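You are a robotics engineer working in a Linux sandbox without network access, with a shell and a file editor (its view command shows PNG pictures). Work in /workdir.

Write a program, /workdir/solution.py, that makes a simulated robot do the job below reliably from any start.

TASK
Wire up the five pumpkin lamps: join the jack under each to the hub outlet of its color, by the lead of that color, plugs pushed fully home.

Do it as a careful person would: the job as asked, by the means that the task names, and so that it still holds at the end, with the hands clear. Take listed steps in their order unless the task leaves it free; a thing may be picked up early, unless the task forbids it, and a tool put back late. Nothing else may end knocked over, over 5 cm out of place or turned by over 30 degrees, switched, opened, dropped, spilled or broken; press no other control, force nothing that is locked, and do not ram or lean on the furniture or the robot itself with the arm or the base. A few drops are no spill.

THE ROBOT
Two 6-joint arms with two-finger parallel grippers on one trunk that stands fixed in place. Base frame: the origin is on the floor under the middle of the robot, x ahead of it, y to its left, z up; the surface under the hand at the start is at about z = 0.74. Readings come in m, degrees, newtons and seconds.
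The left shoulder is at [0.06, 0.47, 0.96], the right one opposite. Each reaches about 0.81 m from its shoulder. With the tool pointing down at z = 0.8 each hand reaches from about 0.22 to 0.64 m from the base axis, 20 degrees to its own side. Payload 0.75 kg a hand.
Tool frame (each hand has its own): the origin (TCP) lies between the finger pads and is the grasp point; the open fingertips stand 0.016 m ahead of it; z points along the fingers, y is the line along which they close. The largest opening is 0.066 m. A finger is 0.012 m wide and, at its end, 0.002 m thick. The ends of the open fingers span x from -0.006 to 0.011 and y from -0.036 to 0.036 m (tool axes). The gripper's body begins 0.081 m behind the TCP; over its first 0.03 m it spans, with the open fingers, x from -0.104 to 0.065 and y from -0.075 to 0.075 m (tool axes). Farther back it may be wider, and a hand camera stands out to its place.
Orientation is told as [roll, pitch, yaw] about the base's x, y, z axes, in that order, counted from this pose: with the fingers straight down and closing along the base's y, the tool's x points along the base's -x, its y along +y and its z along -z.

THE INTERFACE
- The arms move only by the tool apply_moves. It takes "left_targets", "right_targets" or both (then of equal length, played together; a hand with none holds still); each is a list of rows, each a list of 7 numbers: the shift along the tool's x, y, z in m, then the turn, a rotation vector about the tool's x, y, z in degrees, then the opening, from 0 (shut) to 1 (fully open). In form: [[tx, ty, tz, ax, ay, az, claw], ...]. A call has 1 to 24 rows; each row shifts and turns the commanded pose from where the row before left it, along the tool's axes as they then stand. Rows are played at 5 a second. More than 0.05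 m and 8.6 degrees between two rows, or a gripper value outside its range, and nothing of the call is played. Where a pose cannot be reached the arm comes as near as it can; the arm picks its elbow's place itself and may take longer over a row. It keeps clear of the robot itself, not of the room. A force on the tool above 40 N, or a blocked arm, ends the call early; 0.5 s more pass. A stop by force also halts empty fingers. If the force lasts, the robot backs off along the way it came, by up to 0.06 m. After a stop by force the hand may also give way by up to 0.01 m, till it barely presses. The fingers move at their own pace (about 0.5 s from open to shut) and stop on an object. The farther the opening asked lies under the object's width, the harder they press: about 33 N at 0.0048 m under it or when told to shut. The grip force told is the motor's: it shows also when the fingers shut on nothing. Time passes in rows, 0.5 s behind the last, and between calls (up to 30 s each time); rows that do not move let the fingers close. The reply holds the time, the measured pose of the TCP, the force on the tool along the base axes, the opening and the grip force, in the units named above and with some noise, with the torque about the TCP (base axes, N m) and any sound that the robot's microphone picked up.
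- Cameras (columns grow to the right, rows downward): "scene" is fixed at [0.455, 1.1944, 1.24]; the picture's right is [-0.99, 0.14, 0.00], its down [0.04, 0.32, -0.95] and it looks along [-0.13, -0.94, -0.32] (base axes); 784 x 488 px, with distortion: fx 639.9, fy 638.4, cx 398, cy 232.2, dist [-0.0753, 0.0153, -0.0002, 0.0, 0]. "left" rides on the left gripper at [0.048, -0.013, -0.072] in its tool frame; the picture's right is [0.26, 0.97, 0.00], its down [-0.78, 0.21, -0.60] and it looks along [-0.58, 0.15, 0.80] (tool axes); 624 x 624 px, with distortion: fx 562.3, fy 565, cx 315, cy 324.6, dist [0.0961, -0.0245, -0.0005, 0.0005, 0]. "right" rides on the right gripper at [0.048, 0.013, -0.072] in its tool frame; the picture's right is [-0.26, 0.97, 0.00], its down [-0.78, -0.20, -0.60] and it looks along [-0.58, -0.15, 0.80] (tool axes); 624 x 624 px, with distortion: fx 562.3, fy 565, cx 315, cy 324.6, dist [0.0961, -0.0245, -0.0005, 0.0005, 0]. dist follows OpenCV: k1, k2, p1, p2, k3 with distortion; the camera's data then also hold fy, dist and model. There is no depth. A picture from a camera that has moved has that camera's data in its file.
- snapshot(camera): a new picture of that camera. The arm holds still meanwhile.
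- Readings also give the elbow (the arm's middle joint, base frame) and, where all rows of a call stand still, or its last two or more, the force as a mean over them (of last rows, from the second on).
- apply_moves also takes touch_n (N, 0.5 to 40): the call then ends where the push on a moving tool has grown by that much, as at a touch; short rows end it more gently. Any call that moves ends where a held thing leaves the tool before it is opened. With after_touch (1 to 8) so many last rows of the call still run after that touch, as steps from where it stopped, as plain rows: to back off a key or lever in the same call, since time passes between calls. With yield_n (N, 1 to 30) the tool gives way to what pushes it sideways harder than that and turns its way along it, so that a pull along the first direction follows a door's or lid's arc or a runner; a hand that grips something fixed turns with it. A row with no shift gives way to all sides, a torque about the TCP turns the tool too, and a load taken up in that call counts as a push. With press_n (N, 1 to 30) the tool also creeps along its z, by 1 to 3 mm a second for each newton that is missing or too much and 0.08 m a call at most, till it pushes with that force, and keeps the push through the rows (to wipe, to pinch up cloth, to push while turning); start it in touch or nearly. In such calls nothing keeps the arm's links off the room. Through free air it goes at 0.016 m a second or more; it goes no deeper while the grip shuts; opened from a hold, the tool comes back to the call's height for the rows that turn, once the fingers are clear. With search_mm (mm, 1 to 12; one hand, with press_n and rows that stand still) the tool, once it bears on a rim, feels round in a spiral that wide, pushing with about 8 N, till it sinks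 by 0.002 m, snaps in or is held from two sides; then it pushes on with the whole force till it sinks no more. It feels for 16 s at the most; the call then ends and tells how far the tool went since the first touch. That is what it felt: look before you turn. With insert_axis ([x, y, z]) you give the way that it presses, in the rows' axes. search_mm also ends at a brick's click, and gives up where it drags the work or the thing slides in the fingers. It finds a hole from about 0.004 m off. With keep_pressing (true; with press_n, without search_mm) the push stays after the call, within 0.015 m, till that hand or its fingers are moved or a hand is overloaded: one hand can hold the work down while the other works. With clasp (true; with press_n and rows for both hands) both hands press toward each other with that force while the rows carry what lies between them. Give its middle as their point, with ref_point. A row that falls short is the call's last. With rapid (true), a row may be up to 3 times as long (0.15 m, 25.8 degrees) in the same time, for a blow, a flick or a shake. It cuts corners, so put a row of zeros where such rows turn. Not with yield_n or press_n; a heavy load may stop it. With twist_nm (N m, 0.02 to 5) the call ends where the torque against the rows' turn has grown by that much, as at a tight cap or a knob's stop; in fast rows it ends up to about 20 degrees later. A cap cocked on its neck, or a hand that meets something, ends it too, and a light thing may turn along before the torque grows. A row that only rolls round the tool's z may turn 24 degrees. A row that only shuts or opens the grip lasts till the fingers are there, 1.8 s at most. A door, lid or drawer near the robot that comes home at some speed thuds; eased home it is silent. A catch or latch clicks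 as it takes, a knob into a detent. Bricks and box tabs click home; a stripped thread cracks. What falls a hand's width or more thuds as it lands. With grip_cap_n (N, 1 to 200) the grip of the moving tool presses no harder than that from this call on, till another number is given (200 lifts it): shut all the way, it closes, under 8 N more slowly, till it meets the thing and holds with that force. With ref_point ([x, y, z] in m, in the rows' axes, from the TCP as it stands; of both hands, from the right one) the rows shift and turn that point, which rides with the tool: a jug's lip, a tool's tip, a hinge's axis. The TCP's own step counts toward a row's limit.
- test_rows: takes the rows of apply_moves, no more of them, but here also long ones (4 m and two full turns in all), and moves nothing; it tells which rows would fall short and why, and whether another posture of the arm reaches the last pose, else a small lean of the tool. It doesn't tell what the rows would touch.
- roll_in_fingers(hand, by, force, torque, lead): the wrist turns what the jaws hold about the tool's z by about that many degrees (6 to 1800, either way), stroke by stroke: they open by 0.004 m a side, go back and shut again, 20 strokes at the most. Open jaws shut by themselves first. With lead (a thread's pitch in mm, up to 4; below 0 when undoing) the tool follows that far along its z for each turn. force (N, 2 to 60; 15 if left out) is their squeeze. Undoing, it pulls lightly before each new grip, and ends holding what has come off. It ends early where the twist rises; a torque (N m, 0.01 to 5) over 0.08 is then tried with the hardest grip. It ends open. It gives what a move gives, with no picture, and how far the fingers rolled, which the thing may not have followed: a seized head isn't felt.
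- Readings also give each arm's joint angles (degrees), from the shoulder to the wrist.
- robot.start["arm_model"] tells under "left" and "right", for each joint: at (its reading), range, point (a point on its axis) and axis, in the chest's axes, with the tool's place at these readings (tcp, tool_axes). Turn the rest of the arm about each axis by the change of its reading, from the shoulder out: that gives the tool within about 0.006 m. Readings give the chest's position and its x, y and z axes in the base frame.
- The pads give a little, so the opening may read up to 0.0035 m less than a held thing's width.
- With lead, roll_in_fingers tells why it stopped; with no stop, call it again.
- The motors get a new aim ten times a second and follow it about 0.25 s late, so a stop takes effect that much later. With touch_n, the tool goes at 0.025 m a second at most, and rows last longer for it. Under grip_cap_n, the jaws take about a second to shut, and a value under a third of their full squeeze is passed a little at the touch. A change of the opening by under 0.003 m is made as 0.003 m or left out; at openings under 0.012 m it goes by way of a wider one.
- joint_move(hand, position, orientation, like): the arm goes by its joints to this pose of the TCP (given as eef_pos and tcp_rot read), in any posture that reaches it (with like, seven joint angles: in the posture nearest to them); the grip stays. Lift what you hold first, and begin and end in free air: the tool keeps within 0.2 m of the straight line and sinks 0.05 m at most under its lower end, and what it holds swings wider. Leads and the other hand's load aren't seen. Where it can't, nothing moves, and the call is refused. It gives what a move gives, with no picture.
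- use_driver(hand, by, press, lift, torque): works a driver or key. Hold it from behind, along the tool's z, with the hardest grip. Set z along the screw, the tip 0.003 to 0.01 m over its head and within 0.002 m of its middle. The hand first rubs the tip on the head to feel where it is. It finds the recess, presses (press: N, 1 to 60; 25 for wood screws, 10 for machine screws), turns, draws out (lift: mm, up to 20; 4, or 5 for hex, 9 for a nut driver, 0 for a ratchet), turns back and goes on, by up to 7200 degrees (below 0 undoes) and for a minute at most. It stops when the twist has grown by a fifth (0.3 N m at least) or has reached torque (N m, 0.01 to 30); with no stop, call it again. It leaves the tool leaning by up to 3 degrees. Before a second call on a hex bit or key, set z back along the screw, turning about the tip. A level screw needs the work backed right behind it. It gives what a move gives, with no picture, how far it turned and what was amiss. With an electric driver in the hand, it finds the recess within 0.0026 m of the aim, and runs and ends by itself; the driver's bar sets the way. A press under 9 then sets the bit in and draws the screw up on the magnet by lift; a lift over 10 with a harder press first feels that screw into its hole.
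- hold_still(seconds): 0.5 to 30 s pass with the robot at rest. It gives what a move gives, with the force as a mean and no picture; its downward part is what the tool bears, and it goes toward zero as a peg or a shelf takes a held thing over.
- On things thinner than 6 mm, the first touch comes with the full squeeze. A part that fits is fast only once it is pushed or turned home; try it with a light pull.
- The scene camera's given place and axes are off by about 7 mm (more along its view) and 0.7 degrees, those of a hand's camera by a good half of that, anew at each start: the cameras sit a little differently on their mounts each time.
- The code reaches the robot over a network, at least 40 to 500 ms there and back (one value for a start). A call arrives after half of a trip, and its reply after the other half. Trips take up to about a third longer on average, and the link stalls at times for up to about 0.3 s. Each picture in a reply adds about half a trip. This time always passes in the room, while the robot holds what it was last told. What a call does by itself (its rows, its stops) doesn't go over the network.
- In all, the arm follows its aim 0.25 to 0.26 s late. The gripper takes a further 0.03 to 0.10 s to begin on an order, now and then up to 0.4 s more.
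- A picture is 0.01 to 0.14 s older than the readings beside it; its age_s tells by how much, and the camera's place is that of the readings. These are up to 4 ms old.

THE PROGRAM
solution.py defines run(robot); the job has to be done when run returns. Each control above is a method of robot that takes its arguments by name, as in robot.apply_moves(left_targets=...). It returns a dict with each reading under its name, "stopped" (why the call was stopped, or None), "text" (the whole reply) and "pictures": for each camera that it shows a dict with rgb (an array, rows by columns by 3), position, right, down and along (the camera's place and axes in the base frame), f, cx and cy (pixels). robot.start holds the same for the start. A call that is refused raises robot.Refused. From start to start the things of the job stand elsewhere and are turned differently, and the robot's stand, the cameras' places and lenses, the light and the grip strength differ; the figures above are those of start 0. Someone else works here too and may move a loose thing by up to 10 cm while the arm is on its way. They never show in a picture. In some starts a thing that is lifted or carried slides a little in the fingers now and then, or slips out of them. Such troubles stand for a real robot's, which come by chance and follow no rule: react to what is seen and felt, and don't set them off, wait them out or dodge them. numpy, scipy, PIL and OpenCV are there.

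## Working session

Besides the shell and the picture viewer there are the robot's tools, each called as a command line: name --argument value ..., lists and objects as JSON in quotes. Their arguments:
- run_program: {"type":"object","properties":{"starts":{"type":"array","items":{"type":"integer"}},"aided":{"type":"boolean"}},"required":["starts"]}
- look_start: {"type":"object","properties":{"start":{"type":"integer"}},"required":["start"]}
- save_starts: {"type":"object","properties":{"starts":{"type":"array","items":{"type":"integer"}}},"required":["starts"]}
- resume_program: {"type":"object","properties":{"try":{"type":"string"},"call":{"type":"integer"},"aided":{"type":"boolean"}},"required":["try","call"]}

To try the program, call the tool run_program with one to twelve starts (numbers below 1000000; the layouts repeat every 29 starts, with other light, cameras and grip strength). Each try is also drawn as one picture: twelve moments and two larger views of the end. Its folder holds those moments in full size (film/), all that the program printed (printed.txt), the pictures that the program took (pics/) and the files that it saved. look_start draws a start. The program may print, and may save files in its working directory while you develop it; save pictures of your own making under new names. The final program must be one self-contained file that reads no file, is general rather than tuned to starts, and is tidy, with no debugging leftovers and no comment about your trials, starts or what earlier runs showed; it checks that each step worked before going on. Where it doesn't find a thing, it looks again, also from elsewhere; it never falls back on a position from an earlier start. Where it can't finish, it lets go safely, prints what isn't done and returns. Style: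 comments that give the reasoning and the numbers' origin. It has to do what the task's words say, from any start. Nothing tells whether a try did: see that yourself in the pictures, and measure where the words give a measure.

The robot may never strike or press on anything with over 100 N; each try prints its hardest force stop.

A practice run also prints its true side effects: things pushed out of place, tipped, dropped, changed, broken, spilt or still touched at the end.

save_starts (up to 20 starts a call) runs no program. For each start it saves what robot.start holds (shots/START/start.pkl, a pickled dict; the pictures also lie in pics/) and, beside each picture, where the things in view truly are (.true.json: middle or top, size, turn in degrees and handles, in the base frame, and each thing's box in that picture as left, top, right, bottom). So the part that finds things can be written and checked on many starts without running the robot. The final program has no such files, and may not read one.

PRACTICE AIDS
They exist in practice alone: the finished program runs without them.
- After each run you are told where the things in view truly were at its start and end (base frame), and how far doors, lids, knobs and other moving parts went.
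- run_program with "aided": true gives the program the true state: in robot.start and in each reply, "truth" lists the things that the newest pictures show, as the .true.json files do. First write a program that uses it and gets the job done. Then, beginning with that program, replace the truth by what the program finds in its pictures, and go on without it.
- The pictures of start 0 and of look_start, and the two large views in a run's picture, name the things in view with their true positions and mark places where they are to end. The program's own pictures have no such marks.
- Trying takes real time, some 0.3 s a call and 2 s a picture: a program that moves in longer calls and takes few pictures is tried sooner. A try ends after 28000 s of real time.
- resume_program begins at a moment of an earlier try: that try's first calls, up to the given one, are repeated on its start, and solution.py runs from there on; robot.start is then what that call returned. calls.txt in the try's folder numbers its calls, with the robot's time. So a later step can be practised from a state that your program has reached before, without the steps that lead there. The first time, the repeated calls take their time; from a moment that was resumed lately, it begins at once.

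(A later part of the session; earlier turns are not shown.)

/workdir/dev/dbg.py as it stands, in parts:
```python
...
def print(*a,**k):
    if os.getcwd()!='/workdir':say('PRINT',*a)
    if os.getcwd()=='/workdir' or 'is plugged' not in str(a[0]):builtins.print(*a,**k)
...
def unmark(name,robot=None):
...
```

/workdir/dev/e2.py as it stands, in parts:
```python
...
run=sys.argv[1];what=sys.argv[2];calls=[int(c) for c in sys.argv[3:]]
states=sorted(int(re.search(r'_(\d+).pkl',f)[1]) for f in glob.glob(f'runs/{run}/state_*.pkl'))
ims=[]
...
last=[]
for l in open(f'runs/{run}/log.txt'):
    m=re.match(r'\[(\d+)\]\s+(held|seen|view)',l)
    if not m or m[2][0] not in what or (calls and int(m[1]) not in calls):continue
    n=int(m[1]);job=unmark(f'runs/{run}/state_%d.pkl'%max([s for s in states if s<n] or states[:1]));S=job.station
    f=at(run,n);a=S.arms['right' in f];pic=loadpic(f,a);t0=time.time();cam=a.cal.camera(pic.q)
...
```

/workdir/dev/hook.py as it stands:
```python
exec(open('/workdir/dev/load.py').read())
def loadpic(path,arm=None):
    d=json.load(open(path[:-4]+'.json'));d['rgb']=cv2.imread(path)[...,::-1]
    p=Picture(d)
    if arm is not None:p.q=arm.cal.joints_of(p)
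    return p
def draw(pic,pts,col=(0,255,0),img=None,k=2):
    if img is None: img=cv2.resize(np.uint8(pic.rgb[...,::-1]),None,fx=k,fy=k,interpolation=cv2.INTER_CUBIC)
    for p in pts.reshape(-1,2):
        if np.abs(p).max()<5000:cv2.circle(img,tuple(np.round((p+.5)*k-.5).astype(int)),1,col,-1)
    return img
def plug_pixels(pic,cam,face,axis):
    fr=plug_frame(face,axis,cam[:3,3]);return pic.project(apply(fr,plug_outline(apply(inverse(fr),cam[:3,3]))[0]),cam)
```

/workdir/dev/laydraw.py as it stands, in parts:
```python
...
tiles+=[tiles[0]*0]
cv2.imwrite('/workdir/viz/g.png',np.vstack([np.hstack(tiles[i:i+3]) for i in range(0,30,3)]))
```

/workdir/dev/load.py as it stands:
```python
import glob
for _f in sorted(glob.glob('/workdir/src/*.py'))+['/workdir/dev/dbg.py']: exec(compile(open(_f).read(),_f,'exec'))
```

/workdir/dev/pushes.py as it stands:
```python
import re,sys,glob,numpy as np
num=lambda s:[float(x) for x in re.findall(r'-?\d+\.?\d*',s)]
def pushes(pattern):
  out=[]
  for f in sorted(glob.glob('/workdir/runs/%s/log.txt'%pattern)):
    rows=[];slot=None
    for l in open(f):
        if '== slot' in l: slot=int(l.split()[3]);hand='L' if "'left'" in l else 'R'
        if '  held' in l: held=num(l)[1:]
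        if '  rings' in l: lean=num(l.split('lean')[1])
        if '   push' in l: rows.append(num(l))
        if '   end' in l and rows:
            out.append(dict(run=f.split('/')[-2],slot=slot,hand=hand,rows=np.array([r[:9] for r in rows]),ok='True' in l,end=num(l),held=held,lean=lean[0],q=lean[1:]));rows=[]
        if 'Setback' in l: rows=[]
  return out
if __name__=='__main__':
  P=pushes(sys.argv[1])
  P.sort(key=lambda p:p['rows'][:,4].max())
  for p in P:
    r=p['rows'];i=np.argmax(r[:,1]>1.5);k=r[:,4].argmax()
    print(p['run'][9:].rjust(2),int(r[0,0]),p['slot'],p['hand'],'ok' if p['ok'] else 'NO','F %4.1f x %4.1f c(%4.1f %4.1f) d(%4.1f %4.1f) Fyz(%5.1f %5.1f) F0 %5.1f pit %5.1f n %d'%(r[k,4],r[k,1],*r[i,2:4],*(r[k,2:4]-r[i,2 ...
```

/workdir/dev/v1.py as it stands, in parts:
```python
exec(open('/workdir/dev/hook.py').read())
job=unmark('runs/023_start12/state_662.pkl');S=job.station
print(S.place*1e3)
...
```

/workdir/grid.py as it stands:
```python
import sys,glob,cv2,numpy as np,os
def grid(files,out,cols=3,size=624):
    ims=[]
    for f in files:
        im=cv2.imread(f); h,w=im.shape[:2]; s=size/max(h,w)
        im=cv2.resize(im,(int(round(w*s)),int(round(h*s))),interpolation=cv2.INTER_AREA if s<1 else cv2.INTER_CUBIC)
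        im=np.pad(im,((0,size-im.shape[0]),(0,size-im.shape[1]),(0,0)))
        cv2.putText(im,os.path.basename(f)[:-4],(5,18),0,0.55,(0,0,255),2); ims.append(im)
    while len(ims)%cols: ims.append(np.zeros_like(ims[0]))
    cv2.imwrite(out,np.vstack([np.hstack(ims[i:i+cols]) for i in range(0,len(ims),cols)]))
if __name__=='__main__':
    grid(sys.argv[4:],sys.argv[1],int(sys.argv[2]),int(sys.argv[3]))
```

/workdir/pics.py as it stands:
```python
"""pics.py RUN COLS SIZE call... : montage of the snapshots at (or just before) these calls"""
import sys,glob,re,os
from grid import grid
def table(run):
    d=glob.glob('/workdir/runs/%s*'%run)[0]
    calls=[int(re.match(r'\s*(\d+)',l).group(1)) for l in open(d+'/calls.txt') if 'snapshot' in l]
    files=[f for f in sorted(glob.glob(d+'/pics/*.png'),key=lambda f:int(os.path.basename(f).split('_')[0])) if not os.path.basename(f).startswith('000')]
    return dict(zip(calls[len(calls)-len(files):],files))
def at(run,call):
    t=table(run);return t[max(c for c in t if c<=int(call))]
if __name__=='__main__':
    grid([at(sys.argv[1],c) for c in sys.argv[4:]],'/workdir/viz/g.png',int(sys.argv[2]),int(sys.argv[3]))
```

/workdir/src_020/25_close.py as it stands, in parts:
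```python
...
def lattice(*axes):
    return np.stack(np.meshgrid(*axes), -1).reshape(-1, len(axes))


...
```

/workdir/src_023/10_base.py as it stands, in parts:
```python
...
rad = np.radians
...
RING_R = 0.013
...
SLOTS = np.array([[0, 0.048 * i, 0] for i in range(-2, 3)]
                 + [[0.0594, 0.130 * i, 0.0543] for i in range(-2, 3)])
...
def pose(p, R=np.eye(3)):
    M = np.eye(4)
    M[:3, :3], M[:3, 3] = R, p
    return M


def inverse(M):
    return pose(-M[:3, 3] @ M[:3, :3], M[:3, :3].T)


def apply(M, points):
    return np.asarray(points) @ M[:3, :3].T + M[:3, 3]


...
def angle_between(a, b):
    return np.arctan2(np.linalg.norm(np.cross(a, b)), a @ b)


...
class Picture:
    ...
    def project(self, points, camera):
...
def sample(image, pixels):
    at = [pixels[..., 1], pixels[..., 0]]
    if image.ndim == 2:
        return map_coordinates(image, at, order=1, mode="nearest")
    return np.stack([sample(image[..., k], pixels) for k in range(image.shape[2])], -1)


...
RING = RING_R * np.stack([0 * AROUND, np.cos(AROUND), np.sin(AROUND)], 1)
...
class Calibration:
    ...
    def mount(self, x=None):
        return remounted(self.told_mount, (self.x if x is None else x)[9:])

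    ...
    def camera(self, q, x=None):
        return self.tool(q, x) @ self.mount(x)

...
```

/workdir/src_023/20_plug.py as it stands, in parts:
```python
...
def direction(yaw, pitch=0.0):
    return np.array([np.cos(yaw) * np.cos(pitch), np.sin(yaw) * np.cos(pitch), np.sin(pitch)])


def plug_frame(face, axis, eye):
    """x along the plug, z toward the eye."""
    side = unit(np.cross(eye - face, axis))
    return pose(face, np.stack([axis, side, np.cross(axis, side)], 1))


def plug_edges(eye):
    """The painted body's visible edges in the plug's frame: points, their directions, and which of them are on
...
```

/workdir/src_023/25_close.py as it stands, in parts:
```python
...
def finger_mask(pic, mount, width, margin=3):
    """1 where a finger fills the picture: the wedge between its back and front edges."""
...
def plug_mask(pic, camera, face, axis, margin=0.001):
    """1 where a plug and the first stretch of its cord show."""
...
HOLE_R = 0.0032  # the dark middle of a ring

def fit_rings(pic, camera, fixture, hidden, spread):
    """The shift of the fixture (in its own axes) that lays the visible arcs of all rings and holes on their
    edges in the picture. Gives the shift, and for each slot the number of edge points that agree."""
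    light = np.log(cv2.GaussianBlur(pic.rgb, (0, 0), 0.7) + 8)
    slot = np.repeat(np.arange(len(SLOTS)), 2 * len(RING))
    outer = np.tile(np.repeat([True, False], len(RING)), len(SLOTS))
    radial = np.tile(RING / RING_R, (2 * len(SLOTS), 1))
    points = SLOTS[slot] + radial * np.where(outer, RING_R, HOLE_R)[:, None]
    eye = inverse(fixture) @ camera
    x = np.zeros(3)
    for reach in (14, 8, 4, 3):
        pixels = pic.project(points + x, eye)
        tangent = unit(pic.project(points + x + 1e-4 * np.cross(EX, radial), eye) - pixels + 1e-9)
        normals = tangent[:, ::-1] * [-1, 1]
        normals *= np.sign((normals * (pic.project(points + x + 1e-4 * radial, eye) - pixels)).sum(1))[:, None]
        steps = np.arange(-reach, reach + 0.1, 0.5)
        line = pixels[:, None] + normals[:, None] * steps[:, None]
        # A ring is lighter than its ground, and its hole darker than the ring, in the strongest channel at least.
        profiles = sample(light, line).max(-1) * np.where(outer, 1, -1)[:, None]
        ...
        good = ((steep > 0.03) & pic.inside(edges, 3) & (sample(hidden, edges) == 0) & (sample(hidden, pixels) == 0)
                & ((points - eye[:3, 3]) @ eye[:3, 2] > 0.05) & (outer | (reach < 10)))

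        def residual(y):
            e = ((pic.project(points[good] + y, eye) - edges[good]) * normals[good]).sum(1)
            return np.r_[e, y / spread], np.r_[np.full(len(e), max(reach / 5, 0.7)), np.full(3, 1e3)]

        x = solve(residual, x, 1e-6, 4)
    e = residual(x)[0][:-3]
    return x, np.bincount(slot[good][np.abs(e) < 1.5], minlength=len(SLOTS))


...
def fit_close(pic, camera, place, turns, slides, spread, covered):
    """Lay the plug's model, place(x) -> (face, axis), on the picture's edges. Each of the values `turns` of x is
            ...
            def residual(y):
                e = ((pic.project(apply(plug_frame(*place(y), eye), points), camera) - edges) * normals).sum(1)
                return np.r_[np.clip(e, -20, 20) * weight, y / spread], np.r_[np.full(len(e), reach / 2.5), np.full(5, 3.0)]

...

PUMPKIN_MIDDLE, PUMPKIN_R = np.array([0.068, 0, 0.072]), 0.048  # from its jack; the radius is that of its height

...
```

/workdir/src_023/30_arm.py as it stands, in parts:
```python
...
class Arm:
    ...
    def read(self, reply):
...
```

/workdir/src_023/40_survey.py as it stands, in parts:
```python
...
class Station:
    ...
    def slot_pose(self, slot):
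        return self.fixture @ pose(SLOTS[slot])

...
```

```bash
cd /workdir; python3 - <<'E'
import re
p='src/25_close.py';s=open(p).read()
s=s.replace('''def fit_rings(pic, camera, fixture, hidden, spread):
    """The shift of the fixture (in its own axes) that lays the visible arcs of all rings and holes on their
    edges in the picture. Gives the shift, and for each slot the number of edge points that agree."""
    light = np.log(cv2.GaussianBlur(pic.rgb, (0, 0), 0.7) + 8)
    slot = np.repeat(np.arange(len(SLOTS)), 2 * len(RING))
    outer = np.tile(np.repeat([True, False], len(RING)), len(SLOTS))
    radial = np.tile(RING / RING_R, (2 * len(SLOTS), 1))
    points = SLOTS[slot] + radial * np.where(outer, RING_R, HOLE_R)[:, None]
    eye = inverse(fixture) @ camera
    x = np.zeros(3)
''','''def fit_rings(pic, camera, fixture, hidden, slots):
    """The shift of the fixture (in its own axes, some 4 mm at most) that lays the visible arcs of these slots' rings
    and holes on their edges in the picture. Gives the shift, and the number of edge points that agree."""
    light = np.log(cv2.GaussianBlur(pic.rgb, (0, 0), 0.7) + 8)
    outer = np.tile(np.repeat([True, False], len(RING)), len(slots))
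    radial = np.tile(RING / RING_R, (2 * len(slots), 1))
    points = np.repeat(SLOTS[slots], 2 * len(RING), 0) + radial * np.where(outer, RING_R, HOLE_R)[:, None]
    eye = inverse(fixture) @ camera
    x = np.zeros(3)
''')
s=s.replace("return np.r_[e, y / spread], np.r_[np.full(len(e), max(reach / 5, 0.7)), np.full(3, 1e3)]","return np.r_[e, y / 0.004], np.r_[np.full(len(e), max(reach / 5, 0.7)), np.full(3, 1e3)]")
s=s.replace('''    e = residual(x)[0][:-3]
    return x, np.bincount(slot[good][np.abs(e) < 1.5], minlength=len(SLOTS))
''','''    return x, (np.abs(residual(x)[0][:-3]) < 1.5).sum()
''')
i=s.index('PUMPKIN_MIDDLE, PUMPKIN_R')
s=s[:i]+'''def fit_seated(pic, camera, jack, hidden):
    """A plug whose pin is in the jack: (how far its face stands off the panel, its axis, score). It can slide along
    the hole, and tilt a little about the hole's mouth."""
    def place(x):
        axis = jack[:3, :3] @ direction(x[3], x[4])
        return apply(jack, [0, x[1], x[2]]) - axis * x[0], axis

    tilts = rad([-7, 0, 7])
    x, score = fit_close(pic, camera, place, lattice(0, 0, 0, tilts, tilts), lattice(np.arange(-1, 9.1, 0.5) / 1000, 0, 0, 0, 0),
                         np.array([0.005, 0.0002, 0.0002, 0.04, 0.04]), lambda points: sample(hidden, pic.project(points, camera)) > 0)
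    return x[0], place(x)[1], score


def hole_shows(pic, camera, jack):
    """Whether the ring is bare: its middle is then much darker than its paint all round."""
    middle, paint = (sample(pic.rgb.max(-1), pic.project(apply(jack, RING * share), camera)) for share in (0.1, 0.65))
    return np.median(middle) < 0.7 * np.percentile(paint, 25)
'''
open(p,'w').write(s)
E
cat > dev/s1.py <<'E'
exec(open('/workdir/dev/hook.py').read())
import re,sys,glob;sys.path.insert(0,'/workdir');from pics import at
def crop(pic,px,txt,R=110):
    c=px.mean(0);r=max(np.abs(px-c).max()*1.2,30);k=R/r
    A=np.array([[k,0,R-k*c[0]],[0,k,R-k*c[1]]]);im=cv2.warpAffine(np.uint8(255*(pic.rgb[...,::-1]/255)**.7),A,(2*R,2*R),flags=cv2.INTER_CUBIC)
    for p in (px-c)*k+R:cv2.circle(im,tuple(np.round(p).astype(int)),1,(255,255,0),-1)
    cv2.putText(im,txt,(3,15),0,.45,(0,0,255),2);return im
def px(pic,cam,f,a):
    fr=plug_frame(f,a,cam[:3,3]);return pic.project(apply(fr,plug_edges(apply(inverse(fr),cam[:3,3]))[0]),cam)
ims=[]
def test(run,n,slot,show=True):
    states=sorted(int(re.search(r'_(\d+).pkl',f)[1]) for f in glob.glob(f'runs/{run}/state_*.pkl'))
    job=unmark(f'runs/{run}/state_%d.pkl'%max([s for s in states if s<n] or states[:1]));S=job.station
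    f=at(run,n);a=S.arms['right' in f];pic=loadpic(f,a);cam=a.cal.camera(pic.q);J=S.slot_pose(slot)
    fm=finger_mask(pic,a.cal.mount(),0.066)
    sh,ag=fit_rings(pic,cam,S.fixture,fm|plug_mask(pic,cam,J[:3,3],J[:3,0],0.002),[slot]);J=J@pose(sh)
    g,ax,sc=fit_seated(pic,cam,J,fm);h=hole_shows(pic,cam,J)
    ang=np.degrees(angle_between(J[:3,3]-cam[:3,3],J[:3,0]))
    print(run,n,slot,'ang %.0f'%ang,sh*1e3,ag,'gap %.1f'%(g*1e3),np.degrees((ax@J[:3,:3])[1:]),'%.2f'%sc,h)
    if show:ims.append(crop(pic,np.vstack([px(pic,cam,J[:3,3]-ax*g,ax),pic.project(apply(J,RING[::3]),cam)]),'%d s%d %.1f %.2f'%(n,slot,g*1e3,sc)))
    return g,sc,h,ag
def save(n=7):
    while len(ims)%n or not ims:ims.append(np.zeros_like(ims[0]))
    cv2.imwrite('viz/g.png',np.vstack([np.hstack(ims[i:i+n]) for i in range(0,len(ims),n)]))
if __name__=='__main__':
  for run in ('023_start7','023_start8','023_start12'):
    for l in open(f'runs/{run}/log.txt'):
        m=re.match(r'\[(\d+)\]\s+inspect (\d)',l)
        if m:test(run,int(m[1]),int(m[2]))
  for n,s in zip((731,734,738,741,744),range(5,10)):test('023_start6',n,s)
  save()
E
python3 dev/s1.py
```

```text
023_start7 1413 1 ang 50 [-2.   0.5  2.1] 31 gap 4.4 [-2.2 -4.5] 0.37 True
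023_start7 1416 1 ang 47 [-2.2  1.4  1.2] 32 gap 3.9 [2.2 1.7] 0.49 True
023_start7 1419 5 ang 51 [-1.5  1.   2.1] 32 gap 1.1 [ 0.2 -2. ] 0.94 False
023_start7 1428 2 ang 49 [-0.9  0.4  0.9] 31 gap 0.9 [-6.2 -0.7] 0.97 False
023_start7 1431 6 ang 50 [-0.4  0.4  0.3] 24 gap 3.6 [ 4.1 -4. ] 0.51 True
023_start7 1434 6 ang 47 [-0.7  0.5  0.3] 20 gap 3.7 [-0.5 -0.2] 0.42 True
023_start7 1443 0 ang 51 [-2.1  0.3  2.3] 31 gap 3.9 [ 2.5 -3.8] 0.29 True
023_start7 1446 0 ang 47 [-2.3  1.5  1.6] 32 gap 4.7 [ 1.4 -8.1] 0.45 True
023_start7 1449 7 ang 51 [-1.8  0.8  2.5] 32 gap 3.4 [ 7.1 -1.9] 0.41 True
023_start7 1452 7 ang 41 [-2.4  1.7  1.4] 33 gap 5.4 [-1.2 -7.2] 0.45 True
023_start8 637 3 ang 32 [-1.9  0.6  0.5] 36 gap 3.2 [10.6 -2.9] 0.99 False
023_start8 641 9 ang 51 [-1.3 -0.8  2.3] 31 gap 3.1 [-0.7  2.4] 0.20 True
023_start8 644 9 ang 48 [-1.2 -1.9  1.4] 32 gap 3.6 [0.2 0.7] 0.19 True
023_start12 672 0 ang 50 [-1.   0.4  1.4] 31 gap 0.8 [-0.7 -0.3] 0.93 False
023_start12 682 4 ang 51 [-0.5  0.1  0. ] 28 gap 3.5 [3.  1.1] 0.42 True
023_start12 685 8 ang 51 [ 0.9 -0.  -1.4] 30 gap 2.4 [2.5 1.4] 0.95 False
023_start6 731 5 ang 54 [-2.6  0.5  5.3] 31 gap 0.9 [ 0.6 -2.2] 0.88 False
023_start6 734 6 ang 54 [ 2.6 -0.6 -2. ] 28 gap 0.9 [-2.7  1.2] 0.91 False
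023_start6 738 7 ang 54 [-3.2 -0.1  3.7] 31 gap 3.5 [ 0.5 -0.3] 0.90 False
023_start6 741 8 ang 53 [ 3.5  1.4 -3.9] 30 gap 1.0 [-1.7  0.3] 0.92 False
023_start6 744 9 ang 53 [-2.2 -0.3  3.7] 32 gap 0.4 [ 2. -1.] 0.97 False
```

View /workdir/viz/g.png

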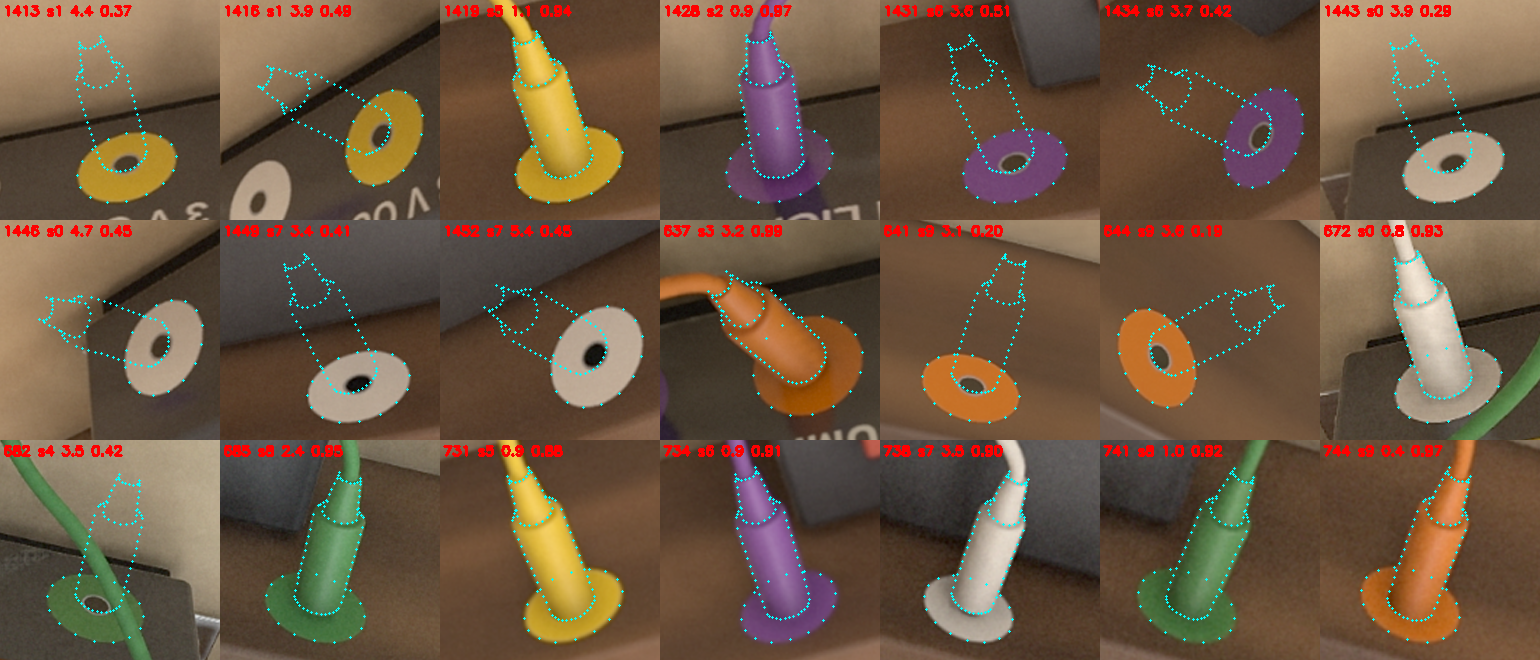

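```bash
cd /workdir; python3 - <<'E'
import sys;sys.path.insert(0,'dev')
from pushes import *
np.set_printoptions(precision=1,suppress=True,linewidth=200)
P=pushes('02[0-3]_*')
R=[]
for p in P:
    r=p['rows'];i=np.argmax(r[:,1]>1.5);d=r[i:,2:4]-r[i,2:4]
    R.append([p['ok'],r[:,1].max(),d[:,1].max(),d[:,1].min(),np.abs(d[:,0]).max(),r[:,4].max(),(r[:,7]-r[0,7]).min(),np.linalg.norm(r[:,5:8],axis=1).max(),p['slot']])
R=np.array(R);ok=R[:,0]>0
print(ok.sum());
for k,n in zip(range(1,8),'x zmax zmin y F Fzmin |F|'.split()):print(n,np.sort(R[ok,k])[[0,1,2,3,len(R)//2,-5,-4,-3,-2,-1]])
print(R[~ok])
E
```

```text
99
x [2.2 2.5 2.5 2.6 5.1 7.7 7.9 7.9 9.1 9.1]
zmax [0.  0.  0.  0.  0.1 1.2 1.6 1.6 1.8 2.6]
zmin [-1.2 -1.1 -1.1 -1.  -0.1  0.   0.   0.   0.   0. ]
y [0.1 0.1 0.1 0.1 0.3 0.7 0.7 0.8 0.9 0.9]
F [10.9 11.4 11.5 11.9 14.6 21.7 22.5 23.8 24.5 24.8]
Fzmin [-7.9 -7.9 -7.8 -7.6 -1.4  0.   0.   0.   0.   0. ]
|F| [17.3 17.4 17.6 18.1 22.  28.7 29.7 30.  30.6 31.7]
[[ 0.  13.9  2.9 -2.   2.6 26.  -7.5 30.9  5. ]
 [ 0.  14.8  2.6 -1.5  1.2 25.9 -8.2 30.8  5. ]
 [ 0.  -0.   1.4 -1.8  1.9 14.9 -1.5 22.   8. ]]
```

```bash
cd /workdir; grep -h "  down" runs/023_*/log.txt | sed 's/.*\] \[//;s/\]//' | awk '{print $NF}' | sort -n | awk '{a[NR]=$1}END{for(i=1;i<=20;i++)printf "%s ",a[int(NR*i/20)];print NR}'; grep -h -B1 "not where\|another grip" runs/023_start{4,7}/log.txt | grep seen | cut -c1-120; python3 - <<'E'
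from pics import at
from grid import grid
grid([at('023_start4',c) for c in (831,960,1023)]+[at('023_start7',c) for c in (547,587,1303)],'/workdir/viz/g.png',3,440)
E
```

```text
-1.5 -0.4 1.1 1.4 1.6 1.8 2. 2.1 2.4 2.7 3.2 3.6 4. 4.4 5.2 6.2 8.4 10.1 15.1 31.3 268
[831]   seen o(321.8,157.8,746.3,119,0|1.00) was o(321.0,158.0,746.0,119,-0|0.97) None
[960]   seen o(433.1,251.6,744.7,72,-5|0.65) was o(432.6,251.8,746.3,66,1|0.94) green
[960] PRINT Setback: the orange plug is not where it was seen.
[1023]   seen o(441.0,210.2,741.0,56,-31|0.78) was o(435.3,209.2,746.3,61,1|0.96) green
[1023] PRINT Setback: the orange plug is not where it was seen.
[547]   seen o(200.9,-414.6,745.8,-94,-1|0.56) was o(203.5,-417.9,746.0,-88,-0|0.97) orange
[547] PRINT Setback: the orange plug is not where it was seen.
[587]   seen o(369.2,-62.0,745.6,-85,3|0.88) was o(368.4,-59.1,744.8,-85,-33|0.65) None
[960]   seen o(368.3,-56.1,745.4,-45,-5|0.78) was o(350.1,-39.2,748.1,146,-63|0.56) orange
[1072]   seen o(380.8,-55.2,748.2,-78,-21|0.74) was o(379.8,-51.7,746.0,-82,-0|0.61) orange
[1303]   seen o(314.0,-85.1,748.0,-69,3|0.69) was o(315.3,-83.0,746.2,-75,0|0.52) None
```

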